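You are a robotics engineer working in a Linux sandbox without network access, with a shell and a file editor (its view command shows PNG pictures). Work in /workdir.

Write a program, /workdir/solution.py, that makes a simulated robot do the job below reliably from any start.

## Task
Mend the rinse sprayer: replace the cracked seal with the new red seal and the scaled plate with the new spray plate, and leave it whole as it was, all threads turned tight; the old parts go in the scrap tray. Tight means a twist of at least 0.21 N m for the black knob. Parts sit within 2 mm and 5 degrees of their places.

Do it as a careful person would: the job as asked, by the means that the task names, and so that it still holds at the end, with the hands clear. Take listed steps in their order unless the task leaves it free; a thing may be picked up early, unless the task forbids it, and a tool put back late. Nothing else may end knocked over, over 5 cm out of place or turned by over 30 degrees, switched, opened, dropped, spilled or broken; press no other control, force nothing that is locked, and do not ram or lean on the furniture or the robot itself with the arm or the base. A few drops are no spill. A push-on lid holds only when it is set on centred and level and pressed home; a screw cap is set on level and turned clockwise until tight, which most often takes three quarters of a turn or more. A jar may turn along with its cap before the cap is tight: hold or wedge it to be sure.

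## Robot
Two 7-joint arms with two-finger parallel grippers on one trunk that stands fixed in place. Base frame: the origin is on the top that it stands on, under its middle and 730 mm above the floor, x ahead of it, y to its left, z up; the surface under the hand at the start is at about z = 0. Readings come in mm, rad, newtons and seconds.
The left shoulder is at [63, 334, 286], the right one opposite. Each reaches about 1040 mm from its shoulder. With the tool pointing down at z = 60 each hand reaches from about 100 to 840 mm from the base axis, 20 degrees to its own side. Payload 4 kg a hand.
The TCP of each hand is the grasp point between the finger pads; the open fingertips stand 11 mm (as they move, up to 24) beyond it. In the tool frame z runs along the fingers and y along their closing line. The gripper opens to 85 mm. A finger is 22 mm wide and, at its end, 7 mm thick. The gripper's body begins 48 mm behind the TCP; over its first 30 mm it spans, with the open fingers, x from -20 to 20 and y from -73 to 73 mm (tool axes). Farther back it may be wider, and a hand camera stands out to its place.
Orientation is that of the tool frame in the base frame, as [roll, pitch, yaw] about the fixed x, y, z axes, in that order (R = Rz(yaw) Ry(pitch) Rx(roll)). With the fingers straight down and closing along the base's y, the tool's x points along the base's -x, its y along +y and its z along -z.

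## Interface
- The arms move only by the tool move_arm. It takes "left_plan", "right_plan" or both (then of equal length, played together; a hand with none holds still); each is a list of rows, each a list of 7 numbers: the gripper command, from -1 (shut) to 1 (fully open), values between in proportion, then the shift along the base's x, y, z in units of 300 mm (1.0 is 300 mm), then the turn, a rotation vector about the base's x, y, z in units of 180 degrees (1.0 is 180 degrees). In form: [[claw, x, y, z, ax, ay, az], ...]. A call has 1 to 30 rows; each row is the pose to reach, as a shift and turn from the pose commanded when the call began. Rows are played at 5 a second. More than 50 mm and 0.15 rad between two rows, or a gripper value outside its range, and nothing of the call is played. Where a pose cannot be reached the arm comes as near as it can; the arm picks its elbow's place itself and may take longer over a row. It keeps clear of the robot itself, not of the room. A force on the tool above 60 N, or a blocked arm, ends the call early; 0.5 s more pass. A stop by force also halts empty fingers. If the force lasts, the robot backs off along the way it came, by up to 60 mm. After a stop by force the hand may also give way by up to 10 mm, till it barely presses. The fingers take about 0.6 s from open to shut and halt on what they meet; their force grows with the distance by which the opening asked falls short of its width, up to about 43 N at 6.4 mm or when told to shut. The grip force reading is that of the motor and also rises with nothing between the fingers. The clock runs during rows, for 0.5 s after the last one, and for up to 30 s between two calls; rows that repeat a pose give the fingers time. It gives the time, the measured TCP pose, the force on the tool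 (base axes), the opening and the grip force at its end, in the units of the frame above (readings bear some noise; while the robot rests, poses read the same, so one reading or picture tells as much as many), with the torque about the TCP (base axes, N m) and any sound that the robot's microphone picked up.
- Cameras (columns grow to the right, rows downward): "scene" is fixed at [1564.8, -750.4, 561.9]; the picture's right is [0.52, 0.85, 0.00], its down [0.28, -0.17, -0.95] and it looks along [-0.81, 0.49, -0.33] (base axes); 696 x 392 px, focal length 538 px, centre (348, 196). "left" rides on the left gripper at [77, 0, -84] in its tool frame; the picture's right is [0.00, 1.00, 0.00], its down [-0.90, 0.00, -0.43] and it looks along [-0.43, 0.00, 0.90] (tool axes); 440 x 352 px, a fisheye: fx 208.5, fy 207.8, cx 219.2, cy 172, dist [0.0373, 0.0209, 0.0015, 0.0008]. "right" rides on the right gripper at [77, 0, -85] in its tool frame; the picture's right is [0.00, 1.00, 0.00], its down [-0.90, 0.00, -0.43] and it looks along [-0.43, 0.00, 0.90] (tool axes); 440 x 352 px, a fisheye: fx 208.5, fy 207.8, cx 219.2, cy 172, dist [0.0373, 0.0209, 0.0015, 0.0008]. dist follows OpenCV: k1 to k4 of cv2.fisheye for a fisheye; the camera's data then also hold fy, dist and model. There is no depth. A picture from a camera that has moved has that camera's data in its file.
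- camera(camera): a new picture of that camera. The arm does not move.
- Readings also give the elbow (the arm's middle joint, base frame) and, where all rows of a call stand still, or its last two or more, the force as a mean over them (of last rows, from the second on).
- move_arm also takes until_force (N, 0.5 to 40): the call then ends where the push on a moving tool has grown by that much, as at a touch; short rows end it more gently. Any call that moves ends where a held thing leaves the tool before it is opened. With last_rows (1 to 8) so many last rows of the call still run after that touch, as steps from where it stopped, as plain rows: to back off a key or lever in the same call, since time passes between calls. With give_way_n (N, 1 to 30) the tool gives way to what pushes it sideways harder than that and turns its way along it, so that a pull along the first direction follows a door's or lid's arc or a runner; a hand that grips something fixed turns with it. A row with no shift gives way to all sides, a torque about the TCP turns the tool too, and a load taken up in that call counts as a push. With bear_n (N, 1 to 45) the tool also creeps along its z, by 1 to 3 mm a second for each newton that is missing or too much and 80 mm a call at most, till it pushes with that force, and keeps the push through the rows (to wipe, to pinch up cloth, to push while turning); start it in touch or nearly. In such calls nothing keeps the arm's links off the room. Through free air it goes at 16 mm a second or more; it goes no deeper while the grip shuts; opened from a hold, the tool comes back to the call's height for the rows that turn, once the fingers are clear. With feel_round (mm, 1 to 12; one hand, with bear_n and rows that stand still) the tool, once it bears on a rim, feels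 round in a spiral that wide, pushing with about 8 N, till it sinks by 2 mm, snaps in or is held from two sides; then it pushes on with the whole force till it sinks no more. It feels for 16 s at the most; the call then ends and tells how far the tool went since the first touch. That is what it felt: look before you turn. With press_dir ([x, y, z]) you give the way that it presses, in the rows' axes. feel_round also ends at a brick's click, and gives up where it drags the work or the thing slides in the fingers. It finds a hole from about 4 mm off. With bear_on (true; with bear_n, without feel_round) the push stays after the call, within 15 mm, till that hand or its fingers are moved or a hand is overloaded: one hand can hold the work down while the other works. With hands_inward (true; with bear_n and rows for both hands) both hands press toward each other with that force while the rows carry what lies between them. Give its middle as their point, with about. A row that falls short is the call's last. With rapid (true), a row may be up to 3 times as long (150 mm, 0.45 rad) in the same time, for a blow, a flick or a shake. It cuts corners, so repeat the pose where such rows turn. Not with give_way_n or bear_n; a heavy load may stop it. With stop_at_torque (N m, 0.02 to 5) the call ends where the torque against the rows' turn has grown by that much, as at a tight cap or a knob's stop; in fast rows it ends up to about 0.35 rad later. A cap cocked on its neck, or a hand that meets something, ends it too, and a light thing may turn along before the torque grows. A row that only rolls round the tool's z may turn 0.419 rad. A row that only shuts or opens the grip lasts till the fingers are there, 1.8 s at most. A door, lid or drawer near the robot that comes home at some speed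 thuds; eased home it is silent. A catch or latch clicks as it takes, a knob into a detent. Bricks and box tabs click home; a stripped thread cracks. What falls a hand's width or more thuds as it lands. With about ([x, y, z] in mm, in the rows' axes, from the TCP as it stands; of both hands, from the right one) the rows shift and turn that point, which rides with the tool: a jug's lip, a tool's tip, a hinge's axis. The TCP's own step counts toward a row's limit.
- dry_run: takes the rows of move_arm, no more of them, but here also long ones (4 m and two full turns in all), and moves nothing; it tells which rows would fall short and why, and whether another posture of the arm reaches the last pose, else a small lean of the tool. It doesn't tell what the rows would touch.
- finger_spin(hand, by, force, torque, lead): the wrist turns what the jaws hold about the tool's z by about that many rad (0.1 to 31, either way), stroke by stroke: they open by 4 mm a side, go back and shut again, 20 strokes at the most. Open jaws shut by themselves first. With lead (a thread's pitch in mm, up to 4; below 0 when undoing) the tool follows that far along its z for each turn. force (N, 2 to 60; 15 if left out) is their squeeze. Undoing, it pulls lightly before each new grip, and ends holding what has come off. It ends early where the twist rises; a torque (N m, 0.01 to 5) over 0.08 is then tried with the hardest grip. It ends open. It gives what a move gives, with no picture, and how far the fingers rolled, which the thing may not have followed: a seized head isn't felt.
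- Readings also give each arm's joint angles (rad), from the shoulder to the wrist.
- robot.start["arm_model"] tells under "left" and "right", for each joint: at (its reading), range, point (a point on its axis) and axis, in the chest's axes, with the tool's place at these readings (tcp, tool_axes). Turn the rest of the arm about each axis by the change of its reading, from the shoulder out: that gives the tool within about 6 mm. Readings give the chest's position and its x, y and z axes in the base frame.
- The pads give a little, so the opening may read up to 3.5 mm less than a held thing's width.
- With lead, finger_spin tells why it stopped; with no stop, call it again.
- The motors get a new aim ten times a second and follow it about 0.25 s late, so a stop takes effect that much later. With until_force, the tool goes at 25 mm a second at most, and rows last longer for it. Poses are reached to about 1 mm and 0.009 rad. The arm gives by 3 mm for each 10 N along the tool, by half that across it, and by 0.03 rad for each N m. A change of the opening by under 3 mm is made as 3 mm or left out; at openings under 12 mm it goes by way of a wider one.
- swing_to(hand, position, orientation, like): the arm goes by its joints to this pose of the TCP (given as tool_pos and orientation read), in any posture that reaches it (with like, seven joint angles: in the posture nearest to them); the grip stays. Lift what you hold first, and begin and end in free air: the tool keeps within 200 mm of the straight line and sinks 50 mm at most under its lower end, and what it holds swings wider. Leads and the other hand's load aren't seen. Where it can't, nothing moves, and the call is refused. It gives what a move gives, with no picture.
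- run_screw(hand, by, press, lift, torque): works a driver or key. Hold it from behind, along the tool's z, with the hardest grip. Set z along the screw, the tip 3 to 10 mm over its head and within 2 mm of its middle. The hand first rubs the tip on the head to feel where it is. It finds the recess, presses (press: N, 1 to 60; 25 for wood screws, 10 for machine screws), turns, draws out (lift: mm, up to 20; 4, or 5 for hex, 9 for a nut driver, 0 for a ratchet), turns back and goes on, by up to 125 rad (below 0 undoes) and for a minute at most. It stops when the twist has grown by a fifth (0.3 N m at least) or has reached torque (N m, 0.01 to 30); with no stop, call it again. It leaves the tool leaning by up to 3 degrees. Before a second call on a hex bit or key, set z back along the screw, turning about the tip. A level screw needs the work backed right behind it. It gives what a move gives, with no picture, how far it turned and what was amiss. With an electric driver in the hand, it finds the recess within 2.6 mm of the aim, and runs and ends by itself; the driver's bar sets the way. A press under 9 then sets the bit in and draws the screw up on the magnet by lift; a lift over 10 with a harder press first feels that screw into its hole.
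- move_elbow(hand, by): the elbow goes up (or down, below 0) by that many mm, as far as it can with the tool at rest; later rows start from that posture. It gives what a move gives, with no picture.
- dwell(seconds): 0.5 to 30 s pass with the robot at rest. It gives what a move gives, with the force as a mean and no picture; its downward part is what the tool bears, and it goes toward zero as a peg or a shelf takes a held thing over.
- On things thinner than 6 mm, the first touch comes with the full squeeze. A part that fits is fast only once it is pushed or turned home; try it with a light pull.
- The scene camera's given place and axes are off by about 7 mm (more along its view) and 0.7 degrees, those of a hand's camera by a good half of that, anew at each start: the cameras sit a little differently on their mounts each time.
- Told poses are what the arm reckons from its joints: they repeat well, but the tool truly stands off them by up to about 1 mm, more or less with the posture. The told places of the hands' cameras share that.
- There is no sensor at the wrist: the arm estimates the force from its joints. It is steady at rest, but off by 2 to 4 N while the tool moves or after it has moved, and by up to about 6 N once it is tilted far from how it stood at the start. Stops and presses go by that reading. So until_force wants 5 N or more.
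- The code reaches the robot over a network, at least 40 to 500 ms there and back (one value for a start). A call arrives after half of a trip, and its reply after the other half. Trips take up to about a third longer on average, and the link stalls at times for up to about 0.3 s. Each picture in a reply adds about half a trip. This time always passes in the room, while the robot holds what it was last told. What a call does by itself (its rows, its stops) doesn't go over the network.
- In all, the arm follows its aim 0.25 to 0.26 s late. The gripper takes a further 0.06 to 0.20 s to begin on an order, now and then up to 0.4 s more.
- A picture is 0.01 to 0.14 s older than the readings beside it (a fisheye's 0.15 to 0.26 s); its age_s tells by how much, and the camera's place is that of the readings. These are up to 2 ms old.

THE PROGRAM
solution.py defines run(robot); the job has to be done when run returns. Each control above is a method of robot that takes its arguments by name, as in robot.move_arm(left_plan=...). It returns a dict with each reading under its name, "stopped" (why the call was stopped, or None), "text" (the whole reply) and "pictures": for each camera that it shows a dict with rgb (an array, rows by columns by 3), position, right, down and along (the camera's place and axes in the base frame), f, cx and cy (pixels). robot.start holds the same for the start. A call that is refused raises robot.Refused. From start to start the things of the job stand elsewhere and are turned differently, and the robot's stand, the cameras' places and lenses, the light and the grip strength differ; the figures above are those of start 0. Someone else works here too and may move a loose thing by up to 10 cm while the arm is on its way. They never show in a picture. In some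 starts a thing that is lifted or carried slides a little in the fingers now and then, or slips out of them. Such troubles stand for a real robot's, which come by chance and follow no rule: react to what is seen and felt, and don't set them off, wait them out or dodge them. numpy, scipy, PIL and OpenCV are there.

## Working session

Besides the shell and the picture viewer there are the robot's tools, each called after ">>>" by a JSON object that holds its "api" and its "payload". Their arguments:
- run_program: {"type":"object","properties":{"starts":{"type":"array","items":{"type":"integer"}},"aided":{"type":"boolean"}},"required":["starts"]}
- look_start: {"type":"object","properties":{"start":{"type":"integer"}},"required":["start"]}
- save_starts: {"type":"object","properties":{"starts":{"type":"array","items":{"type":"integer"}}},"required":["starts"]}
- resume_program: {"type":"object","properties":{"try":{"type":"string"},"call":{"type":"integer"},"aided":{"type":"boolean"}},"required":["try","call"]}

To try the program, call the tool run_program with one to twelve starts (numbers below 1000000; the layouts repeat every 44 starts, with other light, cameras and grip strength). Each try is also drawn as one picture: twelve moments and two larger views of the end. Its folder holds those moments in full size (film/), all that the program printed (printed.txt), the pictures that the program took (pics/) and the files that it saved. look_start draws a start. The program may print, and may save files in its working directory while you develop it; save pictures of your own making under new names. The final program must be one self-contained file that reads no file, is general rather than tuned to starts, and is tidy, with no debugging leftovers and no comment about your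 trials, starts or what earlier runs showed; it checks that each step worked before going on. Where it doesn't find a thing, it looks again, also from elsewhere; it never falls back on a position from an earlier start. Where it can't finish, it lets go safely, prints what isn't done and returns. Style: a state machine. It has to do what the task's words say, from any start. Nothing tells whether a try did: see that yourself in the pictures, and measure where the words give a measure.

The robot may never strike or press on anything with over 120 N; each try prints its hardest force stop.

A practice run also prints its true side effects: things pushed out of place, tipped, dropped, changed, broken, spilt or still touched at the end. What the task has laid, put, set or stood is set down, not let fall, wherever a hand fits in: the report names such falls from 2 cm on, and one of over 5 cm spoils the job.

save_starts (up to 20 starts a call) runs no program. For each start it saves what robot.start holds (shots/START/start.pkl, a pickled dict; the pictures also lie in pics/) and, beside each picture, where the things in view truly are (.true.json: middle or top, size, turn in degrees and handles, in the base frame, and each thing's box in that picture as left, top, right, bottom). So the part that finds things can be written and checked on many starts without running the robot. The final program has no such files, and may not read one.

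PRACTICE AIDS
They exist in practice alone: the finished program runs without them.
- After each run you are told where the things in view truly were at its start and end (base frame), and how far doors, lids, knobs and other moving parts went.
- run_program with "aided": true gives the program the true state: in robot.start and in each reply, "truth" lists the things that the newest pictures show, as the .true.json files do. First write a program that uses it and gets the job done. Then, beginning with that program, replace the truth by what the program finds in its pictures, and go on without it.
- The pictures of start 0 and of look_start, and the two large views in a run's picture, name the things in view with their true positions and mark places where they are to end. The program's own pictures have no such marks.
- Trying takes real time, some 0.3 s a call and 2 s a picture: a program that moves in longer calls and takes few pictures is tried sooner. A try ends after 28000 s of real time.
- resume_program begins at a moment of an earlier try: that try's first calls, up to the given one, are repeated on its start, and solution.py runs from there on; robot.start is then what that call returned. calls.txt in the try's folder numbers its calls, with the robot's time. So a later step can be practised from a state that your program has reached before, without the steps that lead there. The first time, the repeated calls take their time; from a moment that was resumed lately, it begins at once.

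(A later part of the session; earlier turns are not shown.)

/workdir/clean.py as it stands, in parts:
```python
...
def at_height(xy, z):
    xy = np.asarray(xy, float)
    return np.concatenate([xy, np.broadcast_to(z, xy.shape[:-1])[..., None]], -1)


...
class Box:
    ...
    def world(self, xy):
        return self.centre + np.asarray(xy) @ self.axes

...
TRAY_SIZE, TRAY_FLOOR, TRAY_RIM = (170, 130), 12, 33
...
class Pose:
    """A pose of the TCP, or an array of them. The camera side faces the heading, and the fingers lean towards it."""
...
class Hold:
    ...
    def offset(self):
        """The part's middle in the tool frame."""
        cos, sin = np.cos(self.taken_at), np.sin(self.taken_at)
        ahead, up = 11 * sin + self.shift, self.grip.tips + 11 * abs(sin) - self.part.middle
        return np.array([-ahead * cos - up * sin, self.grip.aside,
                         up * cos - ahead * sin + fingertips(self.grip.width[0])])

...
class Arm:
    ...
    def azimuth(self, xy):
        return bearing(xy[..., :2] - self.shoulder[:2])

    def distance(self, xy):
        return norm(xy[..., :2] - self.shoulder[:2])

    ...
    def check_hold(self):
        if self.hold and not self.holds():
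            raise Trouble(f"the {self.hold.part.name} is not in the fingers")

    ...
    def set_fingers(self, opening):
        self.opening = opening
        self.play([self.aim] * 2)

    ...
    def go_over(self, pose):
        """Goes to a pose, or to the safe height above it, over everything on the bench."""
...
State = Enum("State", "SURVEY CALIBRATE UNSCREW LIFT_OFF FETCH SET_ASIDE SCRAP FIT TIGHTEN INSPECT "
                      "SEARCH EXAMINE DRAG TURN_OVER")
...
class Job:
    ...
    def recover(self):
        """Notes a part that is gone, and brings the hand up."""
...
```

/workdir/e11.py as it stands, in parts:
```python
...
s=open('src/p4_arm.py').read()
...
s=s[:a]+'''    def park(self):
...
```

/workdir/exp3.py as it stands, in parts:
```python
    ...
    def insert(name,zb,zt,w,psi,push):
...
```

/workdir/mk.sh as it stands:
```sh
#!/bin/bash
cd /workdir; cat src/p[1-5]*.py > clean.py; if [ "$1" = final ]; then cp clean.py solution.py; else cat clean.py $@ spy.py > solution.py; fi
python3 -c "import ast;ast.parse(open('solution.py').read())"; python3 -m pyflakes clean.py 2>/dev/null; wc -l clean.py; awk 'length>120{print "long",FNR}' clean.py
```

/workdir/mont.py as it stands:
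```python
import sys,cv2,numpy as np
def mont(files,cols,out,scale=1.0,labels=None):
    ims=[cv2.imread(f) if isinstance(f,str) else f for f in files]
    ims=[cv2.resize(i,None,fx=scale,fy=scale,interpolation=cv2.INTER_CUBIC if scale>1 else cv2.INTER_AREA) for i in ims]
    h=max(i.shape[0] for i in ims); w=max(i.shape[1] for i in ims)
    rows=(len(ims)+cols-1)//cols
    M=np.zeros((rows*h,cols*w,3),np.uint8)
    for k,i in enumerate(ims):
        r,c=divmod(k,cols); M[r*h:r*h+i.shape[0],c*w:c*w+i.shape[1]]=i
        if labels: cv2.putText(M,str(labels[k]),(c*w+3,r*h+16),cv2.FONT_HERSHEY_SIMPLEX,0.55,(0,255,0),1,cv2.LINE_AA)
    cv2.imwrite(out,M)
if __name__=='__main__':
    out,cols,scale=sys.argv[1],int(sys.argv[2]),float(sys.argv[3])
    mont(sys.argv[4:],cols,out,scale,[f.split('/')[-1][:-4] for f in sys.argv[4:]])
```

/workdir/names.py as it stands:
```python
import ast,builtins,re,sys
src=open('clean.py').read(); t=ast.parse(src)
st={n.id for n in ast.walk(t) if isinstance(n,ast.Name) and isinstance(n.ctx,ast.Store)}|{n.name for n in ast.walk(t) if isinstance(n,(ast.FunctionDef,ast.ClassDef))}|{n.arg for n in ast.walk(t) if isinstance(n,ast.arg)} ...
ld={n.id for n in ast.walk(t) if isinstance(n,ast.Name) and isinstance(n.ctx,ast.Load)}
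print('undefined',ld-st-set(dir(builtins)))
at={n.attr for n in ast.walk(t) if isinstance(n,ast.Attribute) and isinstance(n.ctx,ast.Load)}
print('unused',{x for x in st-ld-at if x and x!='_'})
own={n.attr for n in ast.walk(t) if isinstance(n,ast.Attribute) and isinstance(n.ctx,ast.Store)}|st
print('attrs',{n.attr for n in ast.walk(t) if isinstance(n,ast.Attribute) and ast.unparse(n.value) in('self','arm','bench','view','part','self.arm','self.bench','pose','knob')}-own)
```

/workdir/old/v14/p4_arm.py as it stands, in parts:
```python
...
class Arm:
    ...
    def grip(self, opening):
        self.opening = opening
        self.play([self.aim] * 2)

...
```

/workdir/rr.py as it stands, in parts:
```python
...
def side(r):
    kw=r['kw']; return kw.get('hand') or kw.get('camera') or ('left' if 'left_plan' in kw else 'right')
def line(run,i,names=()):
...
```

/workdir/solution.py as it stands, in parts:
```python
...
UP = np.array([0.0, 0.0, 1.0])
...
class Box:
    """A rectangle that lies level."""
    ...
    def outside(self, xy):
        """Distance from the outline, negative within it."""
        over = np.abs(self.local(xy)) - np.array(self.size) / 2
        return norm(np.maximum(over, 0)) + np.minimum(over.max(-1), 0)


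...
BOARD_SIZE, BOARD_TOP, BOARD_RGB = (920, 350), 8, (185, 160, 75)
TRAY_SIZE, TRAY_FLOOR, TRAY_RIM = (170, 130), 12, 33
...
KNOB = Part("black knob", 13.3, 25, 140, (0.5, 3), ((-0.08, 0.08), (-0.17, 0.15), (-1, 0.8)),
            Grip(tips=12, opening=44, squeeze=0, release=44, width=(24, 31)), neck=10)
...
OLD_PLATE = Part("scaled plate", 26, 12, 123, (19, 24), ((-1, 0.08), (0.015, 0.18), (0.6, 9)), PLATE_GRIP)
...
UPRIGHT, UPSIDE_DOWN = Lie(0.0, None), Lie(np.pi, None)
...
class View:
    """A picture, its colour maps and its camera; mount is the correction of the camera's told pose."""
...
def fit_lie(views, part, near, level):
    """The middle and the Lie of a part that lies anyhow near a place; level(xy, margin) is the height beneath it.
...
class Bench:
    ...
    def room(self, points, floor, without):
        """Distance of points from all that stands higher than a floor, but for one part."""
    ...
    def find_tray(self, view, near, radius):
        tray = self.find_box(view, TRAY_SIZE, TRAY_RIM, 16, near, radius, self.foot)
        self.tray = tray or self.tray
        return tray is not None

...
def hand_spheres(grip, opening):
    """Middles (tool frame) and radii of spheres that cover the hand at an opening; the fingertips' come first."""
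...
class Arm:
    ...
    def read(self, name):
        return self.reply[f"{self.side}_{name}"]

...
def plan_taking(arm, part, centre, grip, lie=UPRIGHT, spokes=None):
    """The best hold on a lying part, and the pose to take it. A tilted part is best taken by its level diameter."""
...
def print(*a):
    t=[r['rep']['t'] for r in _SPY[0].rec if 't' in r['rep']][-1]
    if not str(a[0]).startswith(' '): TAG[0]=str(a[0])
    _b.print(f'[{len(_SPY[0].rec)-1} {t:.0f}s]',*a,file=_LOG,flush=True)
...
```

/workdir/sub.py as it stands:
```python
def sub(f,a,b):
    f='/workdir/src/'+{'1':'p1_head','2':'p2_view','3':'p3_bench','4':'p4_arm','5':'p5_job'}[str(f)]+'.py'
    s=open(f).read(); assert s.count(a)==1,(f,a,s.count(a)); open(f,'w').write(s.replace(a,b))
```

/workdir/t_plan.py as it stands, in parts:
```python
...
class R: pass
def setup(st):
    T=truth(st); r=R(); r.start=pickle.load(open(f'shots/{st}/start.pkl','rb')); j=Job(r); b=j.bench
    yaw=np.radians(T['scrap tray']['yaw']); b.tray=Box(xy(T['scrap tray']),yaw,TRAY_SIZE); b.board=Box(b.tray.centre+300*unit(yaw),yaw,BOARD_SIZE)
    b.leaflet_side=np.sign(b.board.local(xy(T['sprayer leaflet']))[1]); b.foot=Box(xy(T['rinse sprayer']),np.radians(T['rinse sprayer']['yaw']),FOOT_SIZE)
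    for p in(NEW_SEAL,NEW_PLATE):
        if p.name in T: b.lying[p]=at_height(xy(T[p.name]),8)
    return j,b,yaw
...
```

View /workdir/v/a.png

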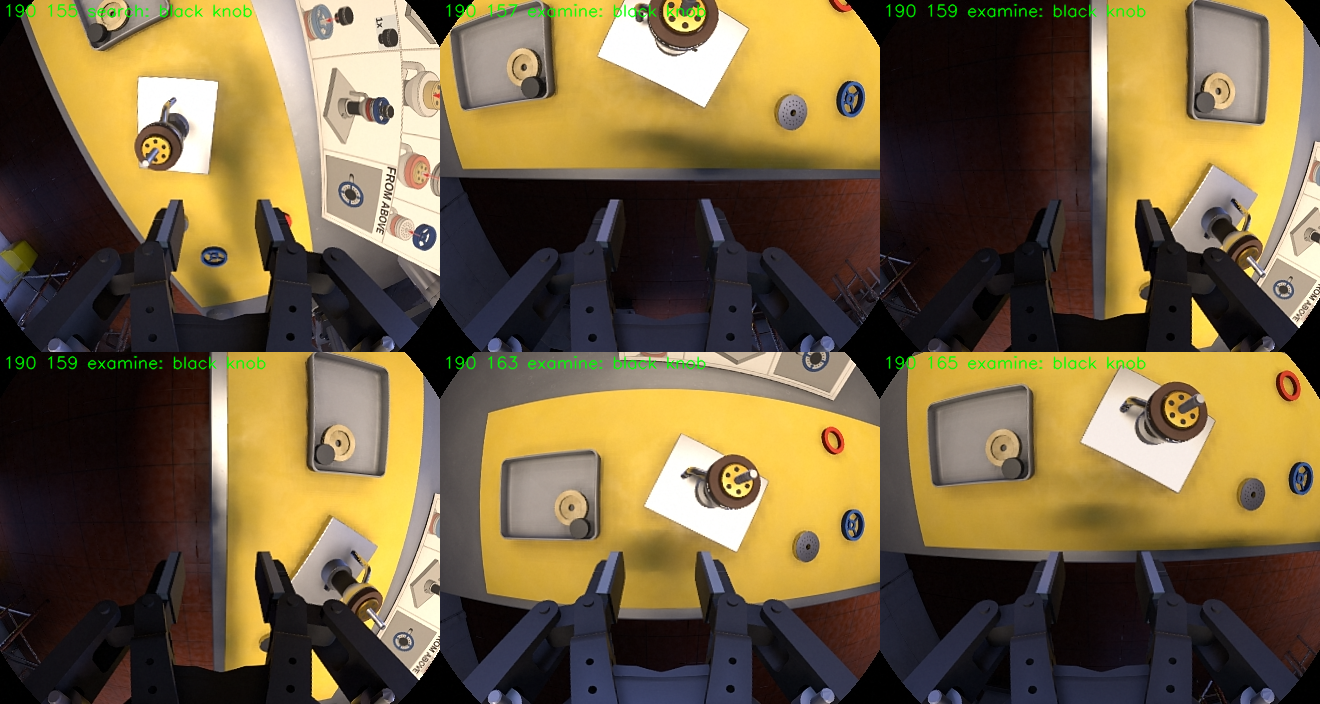

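```bash
cd /workdir; grep -c astride solution.py; ls runs/030_start190/; cat > t_as.py <<'E'
exec(open('t_plan.py').read().split("if __name__")[0])
import rr
np.set_printoptions(precision=1)
rec=rr.R('030_start190'); j,b,yaw=setup(190%44); arm=j.arms[0]
m=rec[0]['mounts']['left']
views=[View(rec[i]['rep']['pictures']['left'],m) for i in (157,159,163,165)]
b.tray=Box(np.array([898.,190]),0,TRAY_SIZE); b.lying[OLD_PLATE]=np.array([854,206,12.])
print(b.find_tray(views[-1],b.tray.centre,130),b.tray)
mid,lie=fit_lie(views,KNOB,np.array([839,237,11.]),partial(b.level,KNOB)); print(mid,lie)
c=b.lying[KNOB]=mid-(KNOB.middle+3*np.sin(lie.tilt))*UP
try:
    h,p=plan_taking(arm,KNOB,c,KNOB.grip,lie); print(h.taken_at,h.shift,p)
    mm,rad=hand_spheres(KNOB.grip,44); pts=p.place+mm@p.axes; print(pts[:4],b.tray.outside(pts[:4,:2]))
except Trouble as t: print(t)
r=rec[170]['rep']; print(r['left_tool_pos'],r['left_orientation'])
E
python3 t_as.py
```

```text
2
calls.txt
film
film.png
log.txt
pics
printed.txt
rec.pkl
solution.py
True Box(centre=array([893.9, 189.5]), yaw=np.float64(0.0018961514984638498), size=(170, 130))
[838.  235.8  30.3] Lie(tilt=0.0, towards=None)
0.68 0 Pose(place=array([830.1, 235.5,  50.1]), heading=np.float64(0.03665944721607753), lean=np.float64(0.68), roll=0.0)
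[[846.9 261.7  39.3]
 [848.8 210.7  39.3]
 [836.  261.3  30.5]
 [837.9 210.3  30.5]] [  7.3 -39.9   6.9 -29. ]
[830.6, 235.1, 50.2] [3.136, -0.681, 0.04]
```

```bash
cd /workdir; python3 - <<'E'
from sub import sub
sub(4,'''    astride_tray = (np.ptp(np.sign(arm.bench.tray.outside(tips[..., :2])), -1) > 0) & (tips[..., 0, 2] < TRAY_RIM + 6)
''','''    astride = (np.ptp(np.sign(arm.bench.tray.outside(tips[..., :2])), -1) > 0) & (tips[..., 2].min(-1) < TRAY_RIM + 6)
''')
sub(4,"| astride_tray |","| astride |")
import rr,numpy as np,re
from scipy.spatial.transform import Rotation as Ro
import glob
for f in sorted(glob.glob('runs/030_*/log.txt')):
  run=f.split('/')[1]
  for l in open(f):
    m=re.match(r'\[(\d+) \d+s\]\s+the fingers did not close on the (.*)',l)
    if not m: continue
    rec=rr.R(run); i=int(m[1])
    for k in (i-3,i-2,i-1):
        r=rec[k]; rep=r['rep']; h=rr.side(r)
        if h+'_orientation' not in rep: continue
        M=Ro.from_euler('xyz',rep[h+'_orientation']).as_matrix()
        print(run[-3:],rr.line(run,k,[m[2],'tray']).replace('move_a ','')[:200],'lean %.2f head %.0f'%(np.arcsin(M[2,0]),np.degrees(np.arctan2(M[1,0],M[0,0]))) if k==i-2 else '')
E
```

```text
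176 304 r n5 t801 p[379.4,-223.6,87.5] F[0.3,-0.4,2.7] w64.3 g0.1  |seal[386,-230,34] y49.0 t47 |tray[310,-202,21] y-1.0 t0 
176 305 r n14 until=7 t804 p[380,-223,52.2] F[-1.1,-1.2,2.1] w64.3 g0.1  |seal[386,-230,34] y49.0 t47 |tray[310,-202,21] y-1.0 t0 lean 0.68 head -46
176 306 r n2 t806 p[380.3,-223,52.5] F[0.3,-0.8,3.5] w30.4 g0.9  |seal[379,-237,32] y50.0 t35 |tray[308,-203,21] y-1.0 t0 
176 338 r n5 t878 p[364.8,-223.6,89.4] F[-0.3,0.4,-0.1] w64.0 g0.1  |seal[352,-229,37] y88.0 t90 |tray[307,-202,21] y-1.0 t0 
176 339 r n14 until=7 t881 p[364.9,-222.9,55.2] F[-0.2,-0.4,-1.3] w64.0 g0.0  |seal[352,-229,37] y88.0 t90 |tray[307,-202,21] y-1.0 t0 lean -0.62 head 19
176 340 r n2 t882 p[364.9,-222.9,55.1] F[0.1,-1.3,-1.4] w30.0 g0.2  |seal[340,-246,38] y35.0 t90 |tray[307,-202,21] y-1.0 t0 
183 576 r n5 t1345 p[529.9,-344.1,85.6] F[-1.6,-1,1] w63.6 g0.1  |seal[542,-343,32] y-5.0 t139 |tray[487,-382,21] y87.0 t0 
183 577 r n14 until=7 t1348 p[530.5,-344.5,50.5] F[-1.1,-1.4,1.2] w63.6 g0.1  |seal[542,-343,32] y-5.0 t139 |tray[487,-382,21] y87.0 t0 lean 0.55 head 8
183 578 r n2 t1350 p[530.5,-344.2,50.6] F[-1.2,-0.9,-0.3] w30.0 g0.1  |seal[547,-331,32] y-6.0 t142 |tray[491,-379,21] y85.0 t0 
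183 608 r n5 t1413 p[511.9,-335,88.9] F[-0.8,-1.2,-0.1] w64.4 g0.1  |seal[524,-330,37] y91.0 t90 |tray[491,-379,21] y85.0 t0 
183 609 r n14 until=7 t1416 p[512.6,-335.1,54.2] F[-1.2,-0.4,-1.1] w64.4 g0.0  |seal[524,-330,37] y91.0 t90 |tray[491,-379,21] y85.0 t0 lean 0.55 head 27
183 610 r n2 t1418 p[512.5,-335.2,54.2] F[-0.5,-1.1,-1.2] w30.4 g0.0  |seal[524,-326,37] y68.0 t90 |tray[491,-379,21] y85.0 t0 
191 351 r n5 t893 p[349.7,-150.1,90.2] F[1.6,-0.2,3.1] w64.4 g0.0  |seal[345,-149,35] y-12.0 t13 |tray[303,-196,21] y-1.0 t0 
191 352 r n15 until=7 t896 p[350,-150.5,54.9] F[1.9,-0.6,1.5] w64.4 g0.0  |seal[345,-149,35] y-12.0 t13 |tray[303,-196,21] y-1.0 t0 lean 0.42 head 149
191 353 r n2 t898 p[351.7,-150.3,58] F[0.7,-1.6,8.6] w30.8 g0.3  |seal[341,-155,34] y-10.0 t11 |tray[303,-196,21] y-1.0 t0 
191 430 r n6 t1063 p[261.7,-169.7,80] F[0.6,-0.6,2.1] w44.4 g0.1  |knob[332,-160,25] y70.0 t180 |tray[303,-196,21] y-1.0 t0 
191 431 r n14 until=7 t1066 p[260.8,-169.1,46.4] F[0,0,4.6] w44.4 g0.7  |knob[332,-160,25] y70.0 t180 |tray[303,-196,21] y-1.0 t0 lean -0.50 head 75
191 432 r n2 t1068 p[261.3,-169.5,45.2] F[0.9,-0.9,1.4] w0.0 g28.9  |knob[332,-160,25] y70.0 t180 |tray[303,-196,21] y-1.0 t0 
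191 462 r n6 t1135 p[261.5,-203,80.8] F[1.7,-1.2,2.8] w44.4 g0.0  |knob[332,-160,25] y70.0 t180 |tray[303,-196,21] y-1.0 t0 
191 463 r n14 until=7 t1139 p[261.2,-202.8,46.3] F[2.4,0.1,2] w44.4 g0.0  |knob[332,-160,25] y70.0 t180 |tray[303,-196,21] y-1.0 t0 lean -0.36 head 14
191 464 r n2 t1140 p[261.4,-203.2,46.3] F[0.8,-0.6,2.4] w0.0 g32.0  |knob[332,-160,25] y70.0 t180 |tray[303,-196,21] y-1.0 t0 
191 498 r n6 t1215 p[274,-226,82] F[1.3,0.5,1.7] w44.4 g0.2  |knob[332,-160,25] y70.0 t180 |tray[303,-196,21] y0.0 t0 
191 499 r n15 until=7 t1218 p[274.7,-225.9,47] F[-0.1,0.1,2.7] w44.4 g0.1  |knob[332,-160,25] y70.0 t180 |tray[303,-196,21] y0.0 t0 lean -0.50 head 79
191 500 r n2 t1220 p[274.6,-226.3,47.1] F[0.9,0.6,2] w0.0 g30.0  |knob[332,-160,25] y70.0 t180 |tray[303,-196,21] y0.0 t0 
195 470 r n5 t1146 p[526.2,-218.6,85.1] F[0,0.8,2.4] w64.4 g0.1  |seal[534,-217,33] y101.0 t41 |tray[491,-273,21] y90.0 t0 
195 471 r n15 until=7 t1150 p[526.4,-218,50.2] F[-0.5,-0.4,2.9] w64.4 g0.0  |seal[534,-217,33] y101.0 t41 |tray[491,-273,21] y90.0 t0 lean 0.68 head 14
195 472 r n2 t1151 p[526.3,-217.5,50.3] F[0.4,2,3.3] w31.0 g0.7  |seal[542,-235,29] y106.0 t28 |tray[503,-289,21] y94.0 t0 
199 162 r n6 t576 p[272.1,-133.1,71.5] F[-0.5,-0.3,-0.5] w44.5 g0.0  |knob[1021,-1175,-717] y171.0 t180 |tray[500,-390,21] y90.0 t0 
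199 163 r n14 until=7 t579 p[271.7,-134.2,36.9] F[1,-1.4,0.5] w44.5 g0.3  |knob[1021,-1175,-717] y171.0 t180 |tray[500,-390,21] y90.0 t0 lean -0.00 head 1
199 164 r n2 t581 p[271.8,-133.4,37] F[-0.4,-1.5,-0.4] w0.0 g32.9  |knob[1021,-1175,-717] y171.0 t180 |tray[500,-390,21] y90.0 t0 
199 399 r n6 t1059 p[524.9,-347,81.1] F[-0.3,0.2,1] w64.2 g0.0  |plat[536,-340,28] y-46.0 t24 |tray[500,-390,21] y90.0 t0 
199 400 r n14 until=7 t1063 p[525.8,-346.9,46.5] F[-0.3,0.5,0.5] w64.2 g0.0  |plat[536,-340,28] y-46.0 t24 |tray[500,-390,21] y90.0 t0 lean 0.68 head 35
199 401 r n2 t1065 p[524.7,-348.8,50.4] F[-0.5,-0.1,-1.1] w0.0 g33.0 row 2 (right hand): the held thing left the tool; the comman |plat[536,-328,18] y-22.0 t0 |tray[503,-382,21] y92.0 t0 
```

```bash
cd /workdir; python3 - <<'E'
from sub import sub
sub(5,"middle - (part.middle + 3 * np.sin(lie.tilt)) * UP","middle - (part.middle + part.radius / 4 * np.sin(lie.tilt)) * UP")
sub(5,'''        self.misses = 0             # tries in a row that did not get the fingers on it
''','''        self.misses = 0             # tries in a row that did not get the fingers on it
        self.troubles = 0           # met in the present step
''')
sub(5,'''                    self.steps.pop(0)
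                    self.misses = 0
            except (Trouble, self.robot.Refused) as trouble:
                print(f"  {trouble}")
                self.recover()
                if self.misses > 1:
                    self.unsure.add(part)
''','''                    self.steps.pop(0)
                    self.misses = self.troubles = 0
            except (Trouble, self.robot.Refused) as trouble:
                print(f"  {trouble}")
                self.recover()
                self.rethink(step, part)
''')
sub(5,'''    def leave(self):
''','''    def rethink(self, step, part):
        """Doubts how a part lies that was missed again, and puts off an old part that holds up the mending."""
        self.troubles += 1
        if self.misses > 1:
            self.unsure.add(part)
        if step is State.SCRAP and self.troubles > 5 and part not in self.on_stud and not self.arm.hold:
            self.steps.insert(-1, self.steps.pop(0))
            self.misses = self.troubles = 0

    def leave(self):
''')
E
cat > h_rim.py <<'E'

# ---- development harness: the real job, with each old part let go once over the tray's rim
MAXT=(30,2000)
_Job=Job
class Job(_Job):
    def __init__(s,robot):
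        super().__init__(robot)
        s.rng=np.random.default_rng(int(robot.start['pictures']['scene']['rgb'].sum())%100003); s.dropped=set()
    def tr(s,part):
        for r in _SPY[0].rec[::-1]:
            for t in r['rep'].get('truth') or []:
                if t['name']==part.name and 'centre' in t: return f"{[int(c) for c in t['centre']]} tilt {t['tilt']}"
    def scrap(s,part):
        b,arm,rng=s.bench,s.arm,s.rng
        if part not in s.dropped and arm.hold:
            s.dropped.add(part)
            for _ in range(4000):
                xy=b.tray.world(rng.uniform(-100,100,2))
                if -22<b.tray.outside(xy)<0 and 300<arm.distance(xy)<820: break
            pose=Pose(at_height(xy,205),arm.azimuth(xy)+rng.uniform(-.5,.5),np.clip((arm.distance(xy)-700)/250,0,0.4))
            pose=replace(pose,place=pose.place-at_height((arm.hold.offset@pose.axes)[:2],0))
            arm.go_over(pose); arm.set_fingers(76); arm.set_fingers(part.grip.squeeze)
            print(f"  DROP tray {s.tr(part)}")
            arm.check_hold()
        super().scrap(part); print(f"  RESULT ok {part.name} {s.tr(part)}")
E
./mk.sh h_rim.py; python3 t_as.py; python3 names.py
```

```text
1486 clean.py
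True Box(centre=array([893.9, 189.5]), yaw=np.float64(0.0018961514984638498), size=(170, 130))
[838.  235.8  30.3] Lie(tilt=0.0, towards=None)
0.68 7 Pose(place=array([837.6, 236.6,  50.1]), heading=np.float64(-1.0633405527839228), lean=np.float64(0.68), roll=0.0)
[[868.5 233.5  39.3]
 [823.9 208.7  39.3]
 [863.2 243.   30.5]
 [818.6 218.2  30.5]] [-20.9 -15.  -11.4  -9.8]
[830.6, 235.1, 50.2] [3.136, -0.681, 0.04]
undefined set()
unused {'inspect', 'drag', 'calibrate', 'tighten', 'lift_off', '__init__', 'turn_over', 'unscrew', 'search', 'scrap', 'survey', 'examine'}
attrs set()
```

>>> {"api": "run_program", "payload": {"starts": [176,178,180,183,190,191,195,199,201,202], "aided": true}}

```text
start 176: the program ran to its end; ended at 899 s after 261 calls; force stops 0; side effects: none; picture: runs/031_start176/film.png
truly, at the start (base frame, mm): rinse sprayer middle [655.0, -242.0, 85.0], turned -11.0 degrees; red seal middle [854.0, -109.0, 13.0], turned 71.0 degrees; spray plate middle [688.0, -120.0, 14.0], turned -89.0 degrees; blue guard ring middle [655.0, -242.0, 141.0], turned -11.0 degrees; black knob middle [655.0, -242.0, 152.0], turned -11.0 degrees; cracked seal middle [655.0, -242.0, 118.0], turned -11.0 degrees; scaled plate middle [655.0, -242.0, 129.0], turned -11.0 degrees; scrap tray top [310.0, -200.0, 12.0], turned 0.0 degrees; sprayer leaflet middle [576.0, 146.0, 133.0], turned 16.0 degrees; yellow prep board middle [610.0, -200.0, 4.0], turned 0.0 degrees; scrap tray middle [310.0, -200.0, 21.0], turned 0.0 degrees
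truly, at the end (base frame, mm): rinse sprayer middle [655.0, -242.0, 85.0], turned -11.0 degrees; red seal middle [655.0, -242.0, 118.0], turned 84.0 degrees; spray plate middle [655.0, -242.0, 129.0], turned -109.0 degrees; blue guard ring middle [655.0, -241.0, 141.0], turned -12.0 degrees; black knob middle [655.0, -242.0, 152.0], turned -73.0 degrees; cracked seal middle [274.0, -217.0, 17.0], turned -62.0 degrees; scaled plate middle [321.0, -176.0, 18.0], turned 44.0 degrees; scrap tray top [310.0, -200.0, 12.0], turned 0.0 degrees; scrap tray middle [310.0, -200.0, 21.0], turned 0.0 degrees
[261 899s] The sprayer is mended.

start 178: the program ran to its end; ended at 1069 s after 339 calls; force stops 0; side effects: none; picture: runs/031_start178/film.png
truly, at the start (base frame, mm): rinse sprayer middle [426.0, 36.0, 85.0], turned 103.0 degrees; red seal middle [586.0, 273.0, 13.0], turned 63.0 degrees; spray plate middle [424.0, 169.0, 14.0], turned 100.0 degrees; blue guard ring middle [426.0, 36.0, 141.0], turned 103.0 degrees; black knob middle [426.0, 36.0, 152.0], turned 103.0 degrees; cracked seal middle [426.0, 36.0, 118.0], turned 103.0 degrees; scaled plate middle [426.0, 36.0, 129.0], turned 103.0 degrees; scrap tray top [500.0, -290.0, 12.0], turned 90.0 degrees; scrap tray middle [500.0, -290.0, 21.0], turned 90.0 degrees; sprayer leaflet middle [177.0, -16.0, 133.0], turned 91.0 degrees; yellow prep board middle [500.0, 10.0, 4.0], turned 90.0 degrees
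truly, at the end (base frame, mm): rinse sprayer middle [426.0, 36.0, 85.0], turned 103.0 degrees; red seal middle [427.0, 36.0, 118.0], turned 30.0 degrees; spray plate middle [426.0, 37.0, 129.0], turned 111.0 degrees; blue guard ring middle [427.0, 36.0, 141.0], turned 104.0 degrees; black knob middle [426.0, 36.0, 152.0], turned -127.0 degrees; cracked seal middle [494.0, -247.0, 17.0], turned 52.0 degrees; scaled plate middle [523.0, -302.0, 18.0], turned 160.0 degrees; scrap tray top [500.0, -290.0, 12.0], turned 90.0 degrees
[339 1069s] The sprayer is mended.

start 180: the program ran to its end; ended at 1160 s after 313 calls; force stops 0; side effects: none; picture: runs/031_start180/film.png
truly, at the start (base frame, mm): rinse sprayer middle [515.0, 58.0, 85.0], turned 23.0 degrees; red seal middle [724.0, 80.0, 13.0], turned 101.0 degrees; spray plate middle [638.0, 201.0, 14.0], turned 71.0 degrees; blue guard ring middle [515.0, 58.0, 141.0], turned 23.0 degrees; black knob middle [515.0, 58.0, 152.0], turned 23.0 degrees; cracked seal middle [515.0, 58.0, 118.0], turned 23.0 degrees; scaled plate middle [515.0, 58.0, 129.0], turned 23.0 degrees; scrap tray top [283.0, -129.0, 12.0], turned 45.0 degrees; sprayer leaflet middle [325.0, 342.0, 133.0], turned 48.0 degrees; scrap tray middle [283.0, -129.0, 21.0], turned 45.0 degrees
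truly, at the end (base frame, mm): rinse sprayer middle [515.0, 58.0, 85.0], turned 23.0 degrees; red seal middle [515.0, 58.0, 118.0], turned 108.0 degrees; spray plate middle [515.0, 58.0, 129.0], turned 53.0 degrees; blue guard ring middle [514.0, 59.0, 141.0], turned 24.0 degrees; black knob middle [515.0, 58.0, 152.0], turned -41.0 degrees; cracked seal middle [256.0, -152.0, 17.0], turned -64.0 degrees; scaled plate middle [322.0, -125.0, 18.0], turned -85.0 degrees; scrap tray top [283.0, -129.0, 12.0], turned 45.0 degrees; sprayer leaflet middle [325.0, 342.0, 133.0], turned 48.0 degrees
truly, parts that move: brown carton back bottom flap turns from 90 (shut) to 0 (open) degrees: 0 at the start, 0 to 0 on the way, 0 at the end; brown carton front bottom flap turns from 90 (shut) to 0 (open) degrees: 0 at the start, 0 to 0 on the way, 0 at the end; brown carton left bottom flap turns from 90 (shut) to 0 (open) degrees: 0 at the start, 0 to 0 on the way, 0 at the end; brown carton right bottom flap turns from 90 (shut) to 0 (open) degrees: -0 at the start, -0 to -0 on the way, -0 at the end
[312 1160s] The sprayer is mended.

start 183: the program ran to its end; ended at 956 s after 284 calls; force stops 0; side effects: none; picture: runs/031_start183/film.png
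truly, at the start (base frame, mm): rinse sprayer middle [443.0, -41.0, 85.0], turned 62.0 degrees; red seal middle [586.0, -69.0, 13.0], turned -115.0 degrees; spray plate middle [439.0, 112.0, 14.0], turned -48.0 degrees; blue guard ring middle [443.0, -41.0, 141.0], turned 62.0 degrees; black knob middle [443.0, -41.0, 152.0], turned 62.0 degrees; cracked seal middle [443.0, -41.0, 118.0], turned 62.0 degrees; scaled plate middle [443.0, -41.0, 129.0], turned 62.0 degrees; scrap tray top [492.0, -380.0, 12.0], turned 90.0 degrees; sprayer leaflet middle [180.0, -22.0, 133.0], turned 90.0 degrees; scrap tray middle [492.0, -380.0, 21.0], turned 90.0 degrees; yellow prep board middle [494.0, -80.0, 4.0], turned 90.0 degrees
truly, at the end (base frame, mm): rinse sprayer middle [444.0, -41.0, 85.0], turned 62.0 degrees; red seal middle [444.0, -41.0, 118.0], turned -106.0 degrees; spray plate middle [443.0, -41.0, 129.0], turned -46.0 degrees; blue guard ring middle [443.0, -41.0, 141.0], turned 62.0 degrees; black knob middle [444.0, -41.0, 152.0], turned -171.0 degrees; cracked seal middle [462.0, -391.0, 17.0], turned 60.0 degrees; scaled plate middle [515.0, -374.0, 18.0], turned -159.0 degrees; scrap tray top [492.0, -380.0, 12.0], turned 90.0 degrees; scrap tray middle [492.0, -380.0, 21.0], turned 90.0 degrees
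[284 956s] The sprayer is mended.

start 190: the program ran to its end; ended at 1156 s after 389 calls; force stops 0; side effects: none; picture: runs/031_start190/film.png
truly, at the start (base frame, mm): rinse sprayer middle [656.0, 187.0, 85.0], turned 154.0 degrees; red seal middle [407.0, 78.0, 13.0], turned -175.0 degrees; spray plate middle [483.0, 270.0, 14.0], turned -78.0 degrees; blue guard ring middle [656.0, 187.0, 141.0], turned 154.0 degrees; black knob middle [656.0, 187.0, 152.0], turned 154.0 degrees; cracked seal middle [656.0, 187.0, 118.0], turned 154.0 degrees; scaled plate middle [656.0, 187.0, 129.0], turned 154.0 degrees; scrap tray top [898.0, 190.0, 12.0], turned -180.0 degrees; sprayer leaflet middle [579.0, -130.0, 133.0], turned 175.0 degrees
truly, at the end (base frame, mm): rinse sprayer middle [656.0, 188.0, 85.0], turned 154.0 degrees; red seal middle [657.0, 188.0, 118.0], turned -154.0 degrees; spray plate middle [656.0, 187.0, 129.0], turned -84.0 degrees; blue guard ring middle [657.0, 188.0, 141.0], turned 153.0 degrees; black knob middle [656.0, 188.0, 152.0], turned -43.0 degrees; cracked seal middle [939.0, 185.0, 17.0], turned 141.0 degrees; scaled plate middle [857.0, 206.0, 18.0], turned 5.0 degrees; scrap tray top [898.0, 188.0, 12.0], turned -179.0 degrees
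truly, parts that move: brown carton left bottom flap turns from 90 (shut) to 0 (open) degrees: 0 at the start, 0 to 0 on the way, 0 at the end; brown carton left wall turns from 90 (shut) to 0 (open) degrees: 2 at the start, 2 to 2 on the way, 2 at the end
[389 1156s] The sprayer is mended.

start 191: the program ran to its end; ended at 906 s after 267 calls; force stops 0; side effects: none; picture: runs/031_start191/film.png
truly, at the start (base frame, mm): rinse sprayer middle [554.0, -174.0, 85.0], turned -42.0 degrees; red seal middle [699.0, -96.0, 13.0], turned 78.0 degrees; spray plate middle [789.0, -320.0, 14.0], turned 102.0 degrees; blue guard ring middle [554.0, -174.0, 141.0], turned -42.0 degrees; black knob middle [554.0, -174.0, 152.0], turned -42.0 degrees; cracked seal middle [554.0, -174.0, 118.0], turned -42.0 degrees; scaled plate middle [554.0, -174.0, 129.0], turned -42.0 degrees; scrap tray top [303.0, -195.0, 12.0], turned 0.0 degrees; sprayer leaflet middle [662.0, 122.0, 133.0], turned -2.0 degrees; scrap tray middle [303.0, -195.0, 21.0], turned 0.0 degrees; yellow prep board middle [603.0, -196.0, 4.0], turned 0.0 degrees
truly, at the end (base frame, mm): rinse sprayer middle [554.0, -174.0, 85.0], turned -42.0 degrees; red seal middle [555.0, -173.0, 118.0], turned 76.0 degrees; spray plate middle [554.0, -174.0, 129.0], turned 118.0 degrees; blue guard ring middle [555.0, -174.0, 141.0], turned -42.0 degrees; black knob middle [554.0, -174.0, 152.0], turned 77.0 degrees; cracked seal middle [285.0, -194.0, 17.0], turned -51.0 degrees; scaled plate middle [345.0, -171.0, 18.0], turned -73.0 degrees; scrap tray top [303.0, -195.0, 12.0], turned 0.0 degrees
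truly, parts that move: brown carton left bottom flap turns from 90 (shut) to 0 (open) degrees: 0 at the start, 0 to 0 on the way, 0 at the end; brown carton front bottom flap turns from 90 (shut) to 0 (open) degrees: 0 at the start, 0 to 0 on the way, 0 at the end; brown carton back bottom flap turns from 90 (shut) to 0 (open) degrees: 0 at the start, 0 to 0 on the way, 0 at the end
[267 906s] The sprayer is mended.

start 195: the program ran to its end; ended at 1046 s after 334 calls; force stops 0; side effects: none; picture: runs/031_start195/film.png
truly, at the start (base frame, mm): rinse sprayer middle [570.0, 5.0, 85.0], turned 88.0 degrees; red seal middle [608.0, 300.0, 13.0], turned 95.0 degrees; spray plate middle [461.0, 170.0, 14.0], turned -141.0 degrees; blue guard ring middle [570.0, 5.0, 141.0], turned 88.0 degrees; black knob middle [570.0, 5.0, 152.0], turned 88.0 degrees; cracked seal middle [570.0, 5.0, 118.0], turned 88.0 degrees; scaled plate middle [570.0, 5.0, 129.0], turned 88.0 degrees; scrap tray top [490.0, -273.0, 12.0], turned 89.0 degrees; sprayer leaflet middle [181.0, 13.0, 133.0], turned 96.0 degrees; scrap tray middle [490.0, -273.0, 21.0], turned 89.0 degrees; yellow prep board middle [493.0, 27.0, 4.0], turned 89.0 degrees
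truly, at the end (base frame, mm): rinse sprayer middle [570.0, 5.0, 85.0], turned 88.0 degrees; red seal middle [569.0, 5.0, 118.0], turned 56.0 degrees; spray plate middle [570.0, 5.0, 129.0], turned -153.0 degrees; blue guard ring middle [570.0, 5.0, 141.0], turned 87.0 degrees; black knob middle [570.0, 5.0, 152.0], turned 15.0 degrees; cracked seal middle [485.0, -232.0, 17.0], turned 47.0 degrees; scaled plate middle [514.0, -284.0, 18.0], turned 95.0 degrees; scrap tray top [490.0, -273.0, 12.0], turned 90.0 degrees
truly, parts that move: brown carton back bottom flap turns from 90 (shut) to 0 (open) degrees: 0 at the start, 0 to 0 on the way, 0 at the end; brown carton front bottom flap turns from 90 (shut) to 0 (open) degrees: 0 at the start, 0 to 0 on the way, 0 at the end; brown carton left bottom flap turns from 90 (shut) to 0 (open) degrees: 0 at the start, 0 to 0 on the way, 0 at the end
[334 1046s] The sprayer is mended.

start 199: the program ran to its end; ended at 951 s after 246 calls; force stops 0; side effects: spray plate old was dropped, not set down; picture: runs/031_start199/film.png
truly, at the start (base frame, mm): rinse sprayer middle [531.0, -159.0, 85.0], turned 110.0 degrees; red seal middle [411.0, 100.0, 13.0], turned 164.0 degrees; spray plate middle [495.0, 22.0, 14.0], turned 151.0 degrees; blue guard ring middle [531.0, -159.0, 141.0], turned 110.0 degrees; black knob middle [531.0, -159.0, 152.0], turned 110.0 degrees; cracked seal middle [531.0, -159.0, 118.0], turned 110.0 degrees; scaled plate middle [531.0, -159.0, 129.0], turned 110.0 degrees; scrap tray top [500.0, -390.0, 12.0], turned 90.0 degrees; scrap tray middle [500.0, -390.0, 21.0], turned 90.0 degrees; yellow prep board middle [500.0, -90.0, 4.0], turned 90.0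 degrees; sprayer leaflet middle [187.0, 18.0, 133.0], turned 93.0 degrees
truly, at the end (base frame, mm): rinse sprayer middle [531.0, -159.0, 85.0], turned 110.0 degrees; red seal middle [530.0, -158.0, 118.0], turned 134.0 degrees; spray plate middle [530.0, -158.0, 129.0], turned 132.0 degrees; blue guard ring middle [530.0, -158.0, 141.0], turned 109.0 degrees; black knob middle [531.0, -159.0, 152.0], turned -128.0 degrees; cracked seal middle [494.0, -353.0, 17.0], turned 120.0 degrees; scaled plate middle [508.0, -420.0, 18.0], turned 55.0 degrees; scrap tray top [500.0, -390.0, 12.0], turned 90.0 degrees; scrap tray middle [500.0, -390.0, 21.0], turned 90.0 degrees
[246 951s] The sprayer is mended.

start 201: the program ran to its end; ended at 1028 s after 297 calls; force stops 0; side effects: none; picture: runs/031_start201/film.png
truly, at the start (base frame, mm): rinse sprayer middle [489.0, 77.0, 85.0], turned 96.0 degrees; red seal middle [605.0, 244.0, 13.0], turned -174.0 degrees; spray plate middle [506.0, 213.0, 14.0], turned 10.0 degrees; blue guard ring middle [489.0, 77.0, 141.0], turned 96.0 degrees; black knob middle [489.0, 77.0, 152.0], turned 96.0 degrees; cracked seal middle [489.0, 77.0, 118.0], turned 96.0 degrees; scaled plate middle [489.0, 77.0, 129.0], turned 96.0 degrees; scrap tray top [495.0, -275.0, 12.0], turned 90.0 degrees; sprayer leaflet middle [181.0, -3.0, 133.0], turned 87.0 degrees; yellow prep board middle [495.0, 25.0, 4.0], turned 90.0 degrees; scrap tray middle [495.0, -275.0, 21.0], turned 90.0 degrees
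truly, at the end (base frame, mm): rinse sprayer middle [489.0, 77.0, 85.0], turned 96.0 degrees; red seal middle [489.0, 77.0, 118.0], turned 164.0 degrees; spray plate middle [488.0, 77.0, 129.0], turned 30.0 degrees; blue guard ring middle [489.0, 77.0, 141.0], turned 96.0 degrees; black knob middle [489.0, 77.0, 152.0], turned -149.0 degrees; cracked seal middle [489.0, -233.0, 17.0], turned -38.0 degrees; scaled plate middle [520.0, -286.0, 18.0], turned 102.0 degrees; scrap tray top [495.0, -275.0, 12.0], turned 90.0 degrees
truly, parts that move: brown carton back bottom flap turns from 90 (shut) to 0 (open) degrees: 0 at the start, 0 to 0 on the way, 0 at the end; brown carton front bottom flap turns from 90 (shut) to 0 (open) degrees: 0 at the start, 0 to 0 on the way, 0 at the end; brown carton left bottom flap turns from 90 (shut) to 0 (open) degrees: 0 at the start, 0 to 0 on the way, 0 at the end
[297 1027s] The sprayer is mended.

start 202: the program ran to its end; ended at 991 s after 295 calls; force stops 0; side effects: spray plate old was dropped, not set down; picture: runs/031_start202/film.png
truly, at the start (base frame, mm): rinse sprayer middle [441.0, -71.0, 85.0], turned 78.0 degrees; red seal middle [575.0, 117.0, 13.0], turned -62.0 degrees; spray plate middle [569.0, 208.0, 14.0], turned 41.0 degrees; blue guard ring middle [441.0, -71.0, 141.0], turned 78.0 degrees; black knob middle [441.0, -71.0, 152.0], turned 78.0 degrees; cracked seal middle [441.0, -71.0, 118.0], turned 78.0 degrees; scaled plate middle [441.0, -71.0, 129.0], turned 78.0 degrees; scrap tray top [500.0, -290.0, 12.0], turned 90.0 degrees; sprayer leaflet middle [173.0, -25.0, 133.0], turned 87.0 degrees; yellow prep board middle [500.0, 10.0, 4.0], turned 90.0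 degrees
truly, at the end (base frame, mm): rinse sprayer middle [441.0, -71.0, 85.0], turned 78.0 degrees; red seal middle [441.0, -71.0, 118.0], turned -86.0 degrees; spray plate middle [441.0, -71.0, 129.0], turned 8.0 degrees; blue guard ring middle [441.0, -71.0, 141.0], turned 77.0 degrees; black knob middle [441.0, -71.0, 152.0], turned -173.0 degrees; cracked seal middle [511.0, -276.0, 17.0], turned 32.0 degrees; scaled plate middle [535.0, -341.0, 18.0], turned 25.0 degrees; scrap tray top [500.0, -290.0, 12.0], turned 90.0 degrees
[295 991s] The sprayer is mended.
```

```bash
cd /workdir; python3 dr.py 031 all | cut -c1-230; for s in 199 202; do grep -A8 "DROP" runs/031_start$s/log.txt | head -14; done
```

```text
176@74 scal tray [338,-174,18] t0: S E79 F C => ok
176@114 crac tray [311,-156,34] t12: S E121 F C => ok
   ok: 
178@91 scal tray [459,-245,29] t27: S E100 F A E125 F!NOTBETW F!slip S E163 F C => ok
178@201 crac tray [454,-221,38] t0: S E212 F C => ok
   ok: 
180@87 scal tray [379,-93,32] t50: S E92 F A E115 F C => ok
180@161 crac tray [255,-91,30] t31: S E168 F C => ok
   ok: 
183@90 scal tray [599,-254,14] t180: S E95 F C => ok
183@133 crac tray [523,-395,26] t160: S E140 F!slip S E162 F C => ok
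   ok: 
190@105 scal tray [875,160,18] t180: S E110 F!slip S E138 F!ROOM E152 D E174 F C => ok
190@219 crac tray [803,219,30] t48: S E226 F C => ok
   ok: (39 slip)
191@73 scal tray [346,-153,29] t28: S E78 F C => ok
191@113 crac tray [335,-145,35] t14: S E120 F C => ok
   ok: (151 NOTBETW)
195@92 scal tray [544,-205,39] t0: S E101 F C => ok
195@136 crac tray [435,-242,33] t46: S E147 F A E170 F C => ok
   ok: (217 slip), (236 MET)
199@74 scal tray [533,-442,18] t0: S E79 F!ROOM E87 D E102 C => ok
199@122 crac tray [524,-307,38] t0: S E129 F C => ok
   ok: 
201@91 scal tray [483,-369,31] t50: S E100 F A E123 F C => ok
201@165 crac tray [537,-197,38] t0: S E176 F C => ok
   ok: 
202@86 scal tray [542,-341,29] t28: S E91 F!ROOM E99 D E113 F!ROOM E121 D E135 F!ROOM E143 C => ok
202@163 crac tray [453,-303,30] t31: S E170 F C => ok
   ok: 
[74 377s]   DROP tray [533, -442, 18] tilt 0
[74 377s]   the scaled plate is not in the fingers
[75 379s] search: scaled plate
[79 387s] examine: scaled plate
[87 403s] fetch: scaled plate
[87 403s]   the hand has no room or reach for the scaled plate
[87 403s] examine: scaled plate
[95 422s] drag: scaled plate
[102 444s] examine: scaled plate
--
[122 490s]   DROP tray [524, -307, 38] tilt 0
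[123 491s]   the cracked seal is not in the fingers
[125 494s] search: cracked seal
[129 499s] examine: cracked seal
[86 383s]   DROP tray [542, -341, 29] tilt 28
[86 383s]   the scaled plate is not in the fingers
[87 385s] search: scaled plate
[91 392s] examine: scaled plate
[99 405s] fetch: scaled plate
[99 405s]   the hand has no room or reach for the scaled plate
[99 405s] examine: scaled plate
[107 422s] drag: scaled plate
[113 440s] examine: scaled plate
--
[163 546s]   DROP tray [453, -303, 30] tilt 31
[164 546s]   the cracked seal is not in the fingers
[166 549s] search: cracked seal
[170 553s] examine: cracked seal
```

```bash
cd /workdir; python3 rr.py 031_start202 107 136 scaled tray | grep -v camera | cut -c1-250 | grep -E "until|bear|^1(07|13|29|35) "; python3 rr.py 031_start199 95 103 scaled | grep -v camera | cut -c1-200
```

```text
110 move_a r n30 until=6 t434 p[524.9,-331.6,56.8] F[-1.1,-1.9,1.4] w0.0 g36.2 row 28 (right hand): the force on the tool changed by as muc |plat[542,-341,29] y16.0 t27 |tray[500,-290,21] y90.0 t0
111 move_a r n12 bear_=6 press=[0,0,-1] t437 p[496.2,-315,40.2] F[0.8,-2.3,-0.4] w0.0 g36.1  |plat[540,-340,29] y18.0 t26 |tray[500,-290,21] y90.0 t0
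113 move_a r n6 t440 p[496,-315.4,204.9] F[-0.3,-1.6,-0.8] w0.0 g36.2  |plat[540,-340,29] y18.0 t26 |tray[500,-290,21] y90.0 t0
132 move_a r n30 until=6 t482 p[522.5,-331.5,56.1] F[-0.7,-2,0.6] w0.0 g34.9 row 29 (right hand): the force on the tool changed by as muc |plat[540,-340,29] y18.0 t26 |tray[500,-290,21] y90.0 t0
133 move_a r n12 bear_=6 press=[0,0,-1] t485 p[494.3,-314.8,39.6] F[0.5,-1.9,0.7] w0.0 g36.0  |plat[535,-341,18] y25.0 t0 |tray[500,-290,21] y90.0 t0
135 move_a r n6 t488 p[494.1,-314.4,205] F[-0.6,-1.9,1] w0.0 g36.3  |plat[535,-341,18] y25.0 t0 |tray[500,-290,21] y90.0 t0
96 move_a r n4 t426 p[516.4,-428,205.2] F[0.7,-0.9,-0.3] w0.0 g33.4  |plat[533,-442,18] y55.0 t0
97 move_a r n6 t428 p[515.9,-428.5,78.5] F[-0.2,0.1,-1.1] w0.0 g33.5  |plat[533,-442,18] y55.0 t0
98 move_a r n30 until=6 t435 p[515.8,-428.7,47.7] F[-0.5,-0.6,0.7] w0.0 g32.8 row 30 (right hand): the force on the tool changed by as muc |plat[533,-442,18] y55.0 t0
99 move_a r n12 bear_=6 press=[0,0,-1] t439 p[492.7,-408.3,47.5] F[0.3,-2.6,4.4] w0.0 g30.8  |plat[510,-422,18] y55.0 t0
100 move_a r n3 t440 p[490.3,-407.6,79] F[-0.2,-1.1,0.1] w0.0 g33.3  |plat[508,-420,18] y55.0 t0
101 move_a r n3 t442 p[491.6,-408.1,80.8] F[-0.7,-1.2,-0.2] w0.0 g32.7  |plat[508,-420,18] y55.0 t0
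102 move_a r n6 t444 p[491.8,-407.7,204.6] F[-0.2,-1.2,-1.2] w0.0 g33.3  |plat[508,-420,18] y55.0 t0
103 move_a r n7 t446 p[431.2,-263.1,204.9] F[-0.3,0,-0.1] w0.0 g33.0  |plat[508,-420,18] y55.0 t0
```

```bash
cd /workdir; python3 - <<'E'
from sub import sub
sub(5,'''        lies_free = (bench.room(centre, BOARD_TOP, part) > part.radius + 15 and abs(arm.distance(centre) - 475) < 190
                     and bench.board.outside(centre[:2]) < -part.radius)
        if lie is not UPRIGHT or not lies_free:
''','''        room = min(bench.room(centre, BOARD_TOP, part) - 15, bench.tray.outside(centre[:2]),
                   -bench.board.outside(centre[:2]))
        if lie is not UPRIGHT or room < part.radius or abs(arm.distance(centre) - 475) > 190:
''')
sub(5,"if self.misses > 4 and self.steps","if self.misses > MOST_MISSES and self.steps")
sub(5,"if not lie or self.misses > 4:","if not lie or self.misses > MOST_MISSES:")
sub(5,"MOST_STATES = 80\n","MOST_STATES = 90\nMOST_MISSES = 6    # before a part is left to lie in the tray, or looked for elsewhere\nMOST_TROUBLES = 5  # before the scrapping of a part is put off\n")
sub(5,"self.troubles > 5 and","self.troubles > MOST_TROUBLES and")
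E
./mk.sh final; python3 names.py; sed -n '/    def examine/,/    def drag/p' solution.py; grep -n -i -E "debug|trial|start [0-9]|run [0-9]|todo|pickle|open\(" solution.py
```

```text
1488 clean.py
undefined set()
unused {'inspect', 'scrap', 'drag', 'calibrate', 'lift_off', '__init__', 'survey', 'tighten', 'unscrew', 'search', 'turn_over', 'examine'}
attrs set()
    def examine(self, part):
        """Learns how an unsure part lies: its tilt from four pictures and, where it lies free, its side by touch."""
        bench = self.bench
        near = bench.lying[part]
        arm = self.take_arm(near)
        front = bench.board.yaw - bench.leaflet_side * QUARTER
        views = [self.look_across(near[:2] + far * unit(front + turn), front + turn, SAFE)
                 for far, turn in ((160, QUARTER), (140, 0), (160, -QUARTER), (0, -QUARTER))]
        if bench.tray.outside(near[:2]) < 100:
            bench.find_tray(views[-1], bench.tray.centre, 130)
        middle, lie = fit_lie(views, part, near, partial(bench.level, part))
        if self.misses > MOST_MISSES and self.steps[0][0] is State.SCRAP and bench.in_tray(part):
            self.unsure.discard(part)
            return
        if not lie or self.misses > MOST_MISSES:
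            bench.ruled_out.append(near[:2])
            self.lose(part, near)
            raise Trouble(f"the {part.name} is not where it seemed to be")
        centre = bench.lying[part] = middle - (part.middle + part.radius / 4 * np.sin(lie.tilt)) * UP
        room = min(bench.room(centre, BOARD_TOP, part) - 15, bench.tray.outside(centre[:2]),
                   -bench.board.outside(centre[:2]))
        if lie is not UPRIGHT or room < part.radius or abs(arm.distance(centre) - 475) > 190:
            self.lie = lie
            return
        centre[2] = BOARD_TOP
        if part.hub and abs(self.touch(part, centre) - part.hub) > 3.5:
            self.lie = UPSIDE_DOWN
        else:
            self.unsure.discard(part)
        arm.rise()

    def drag(self, part):
```

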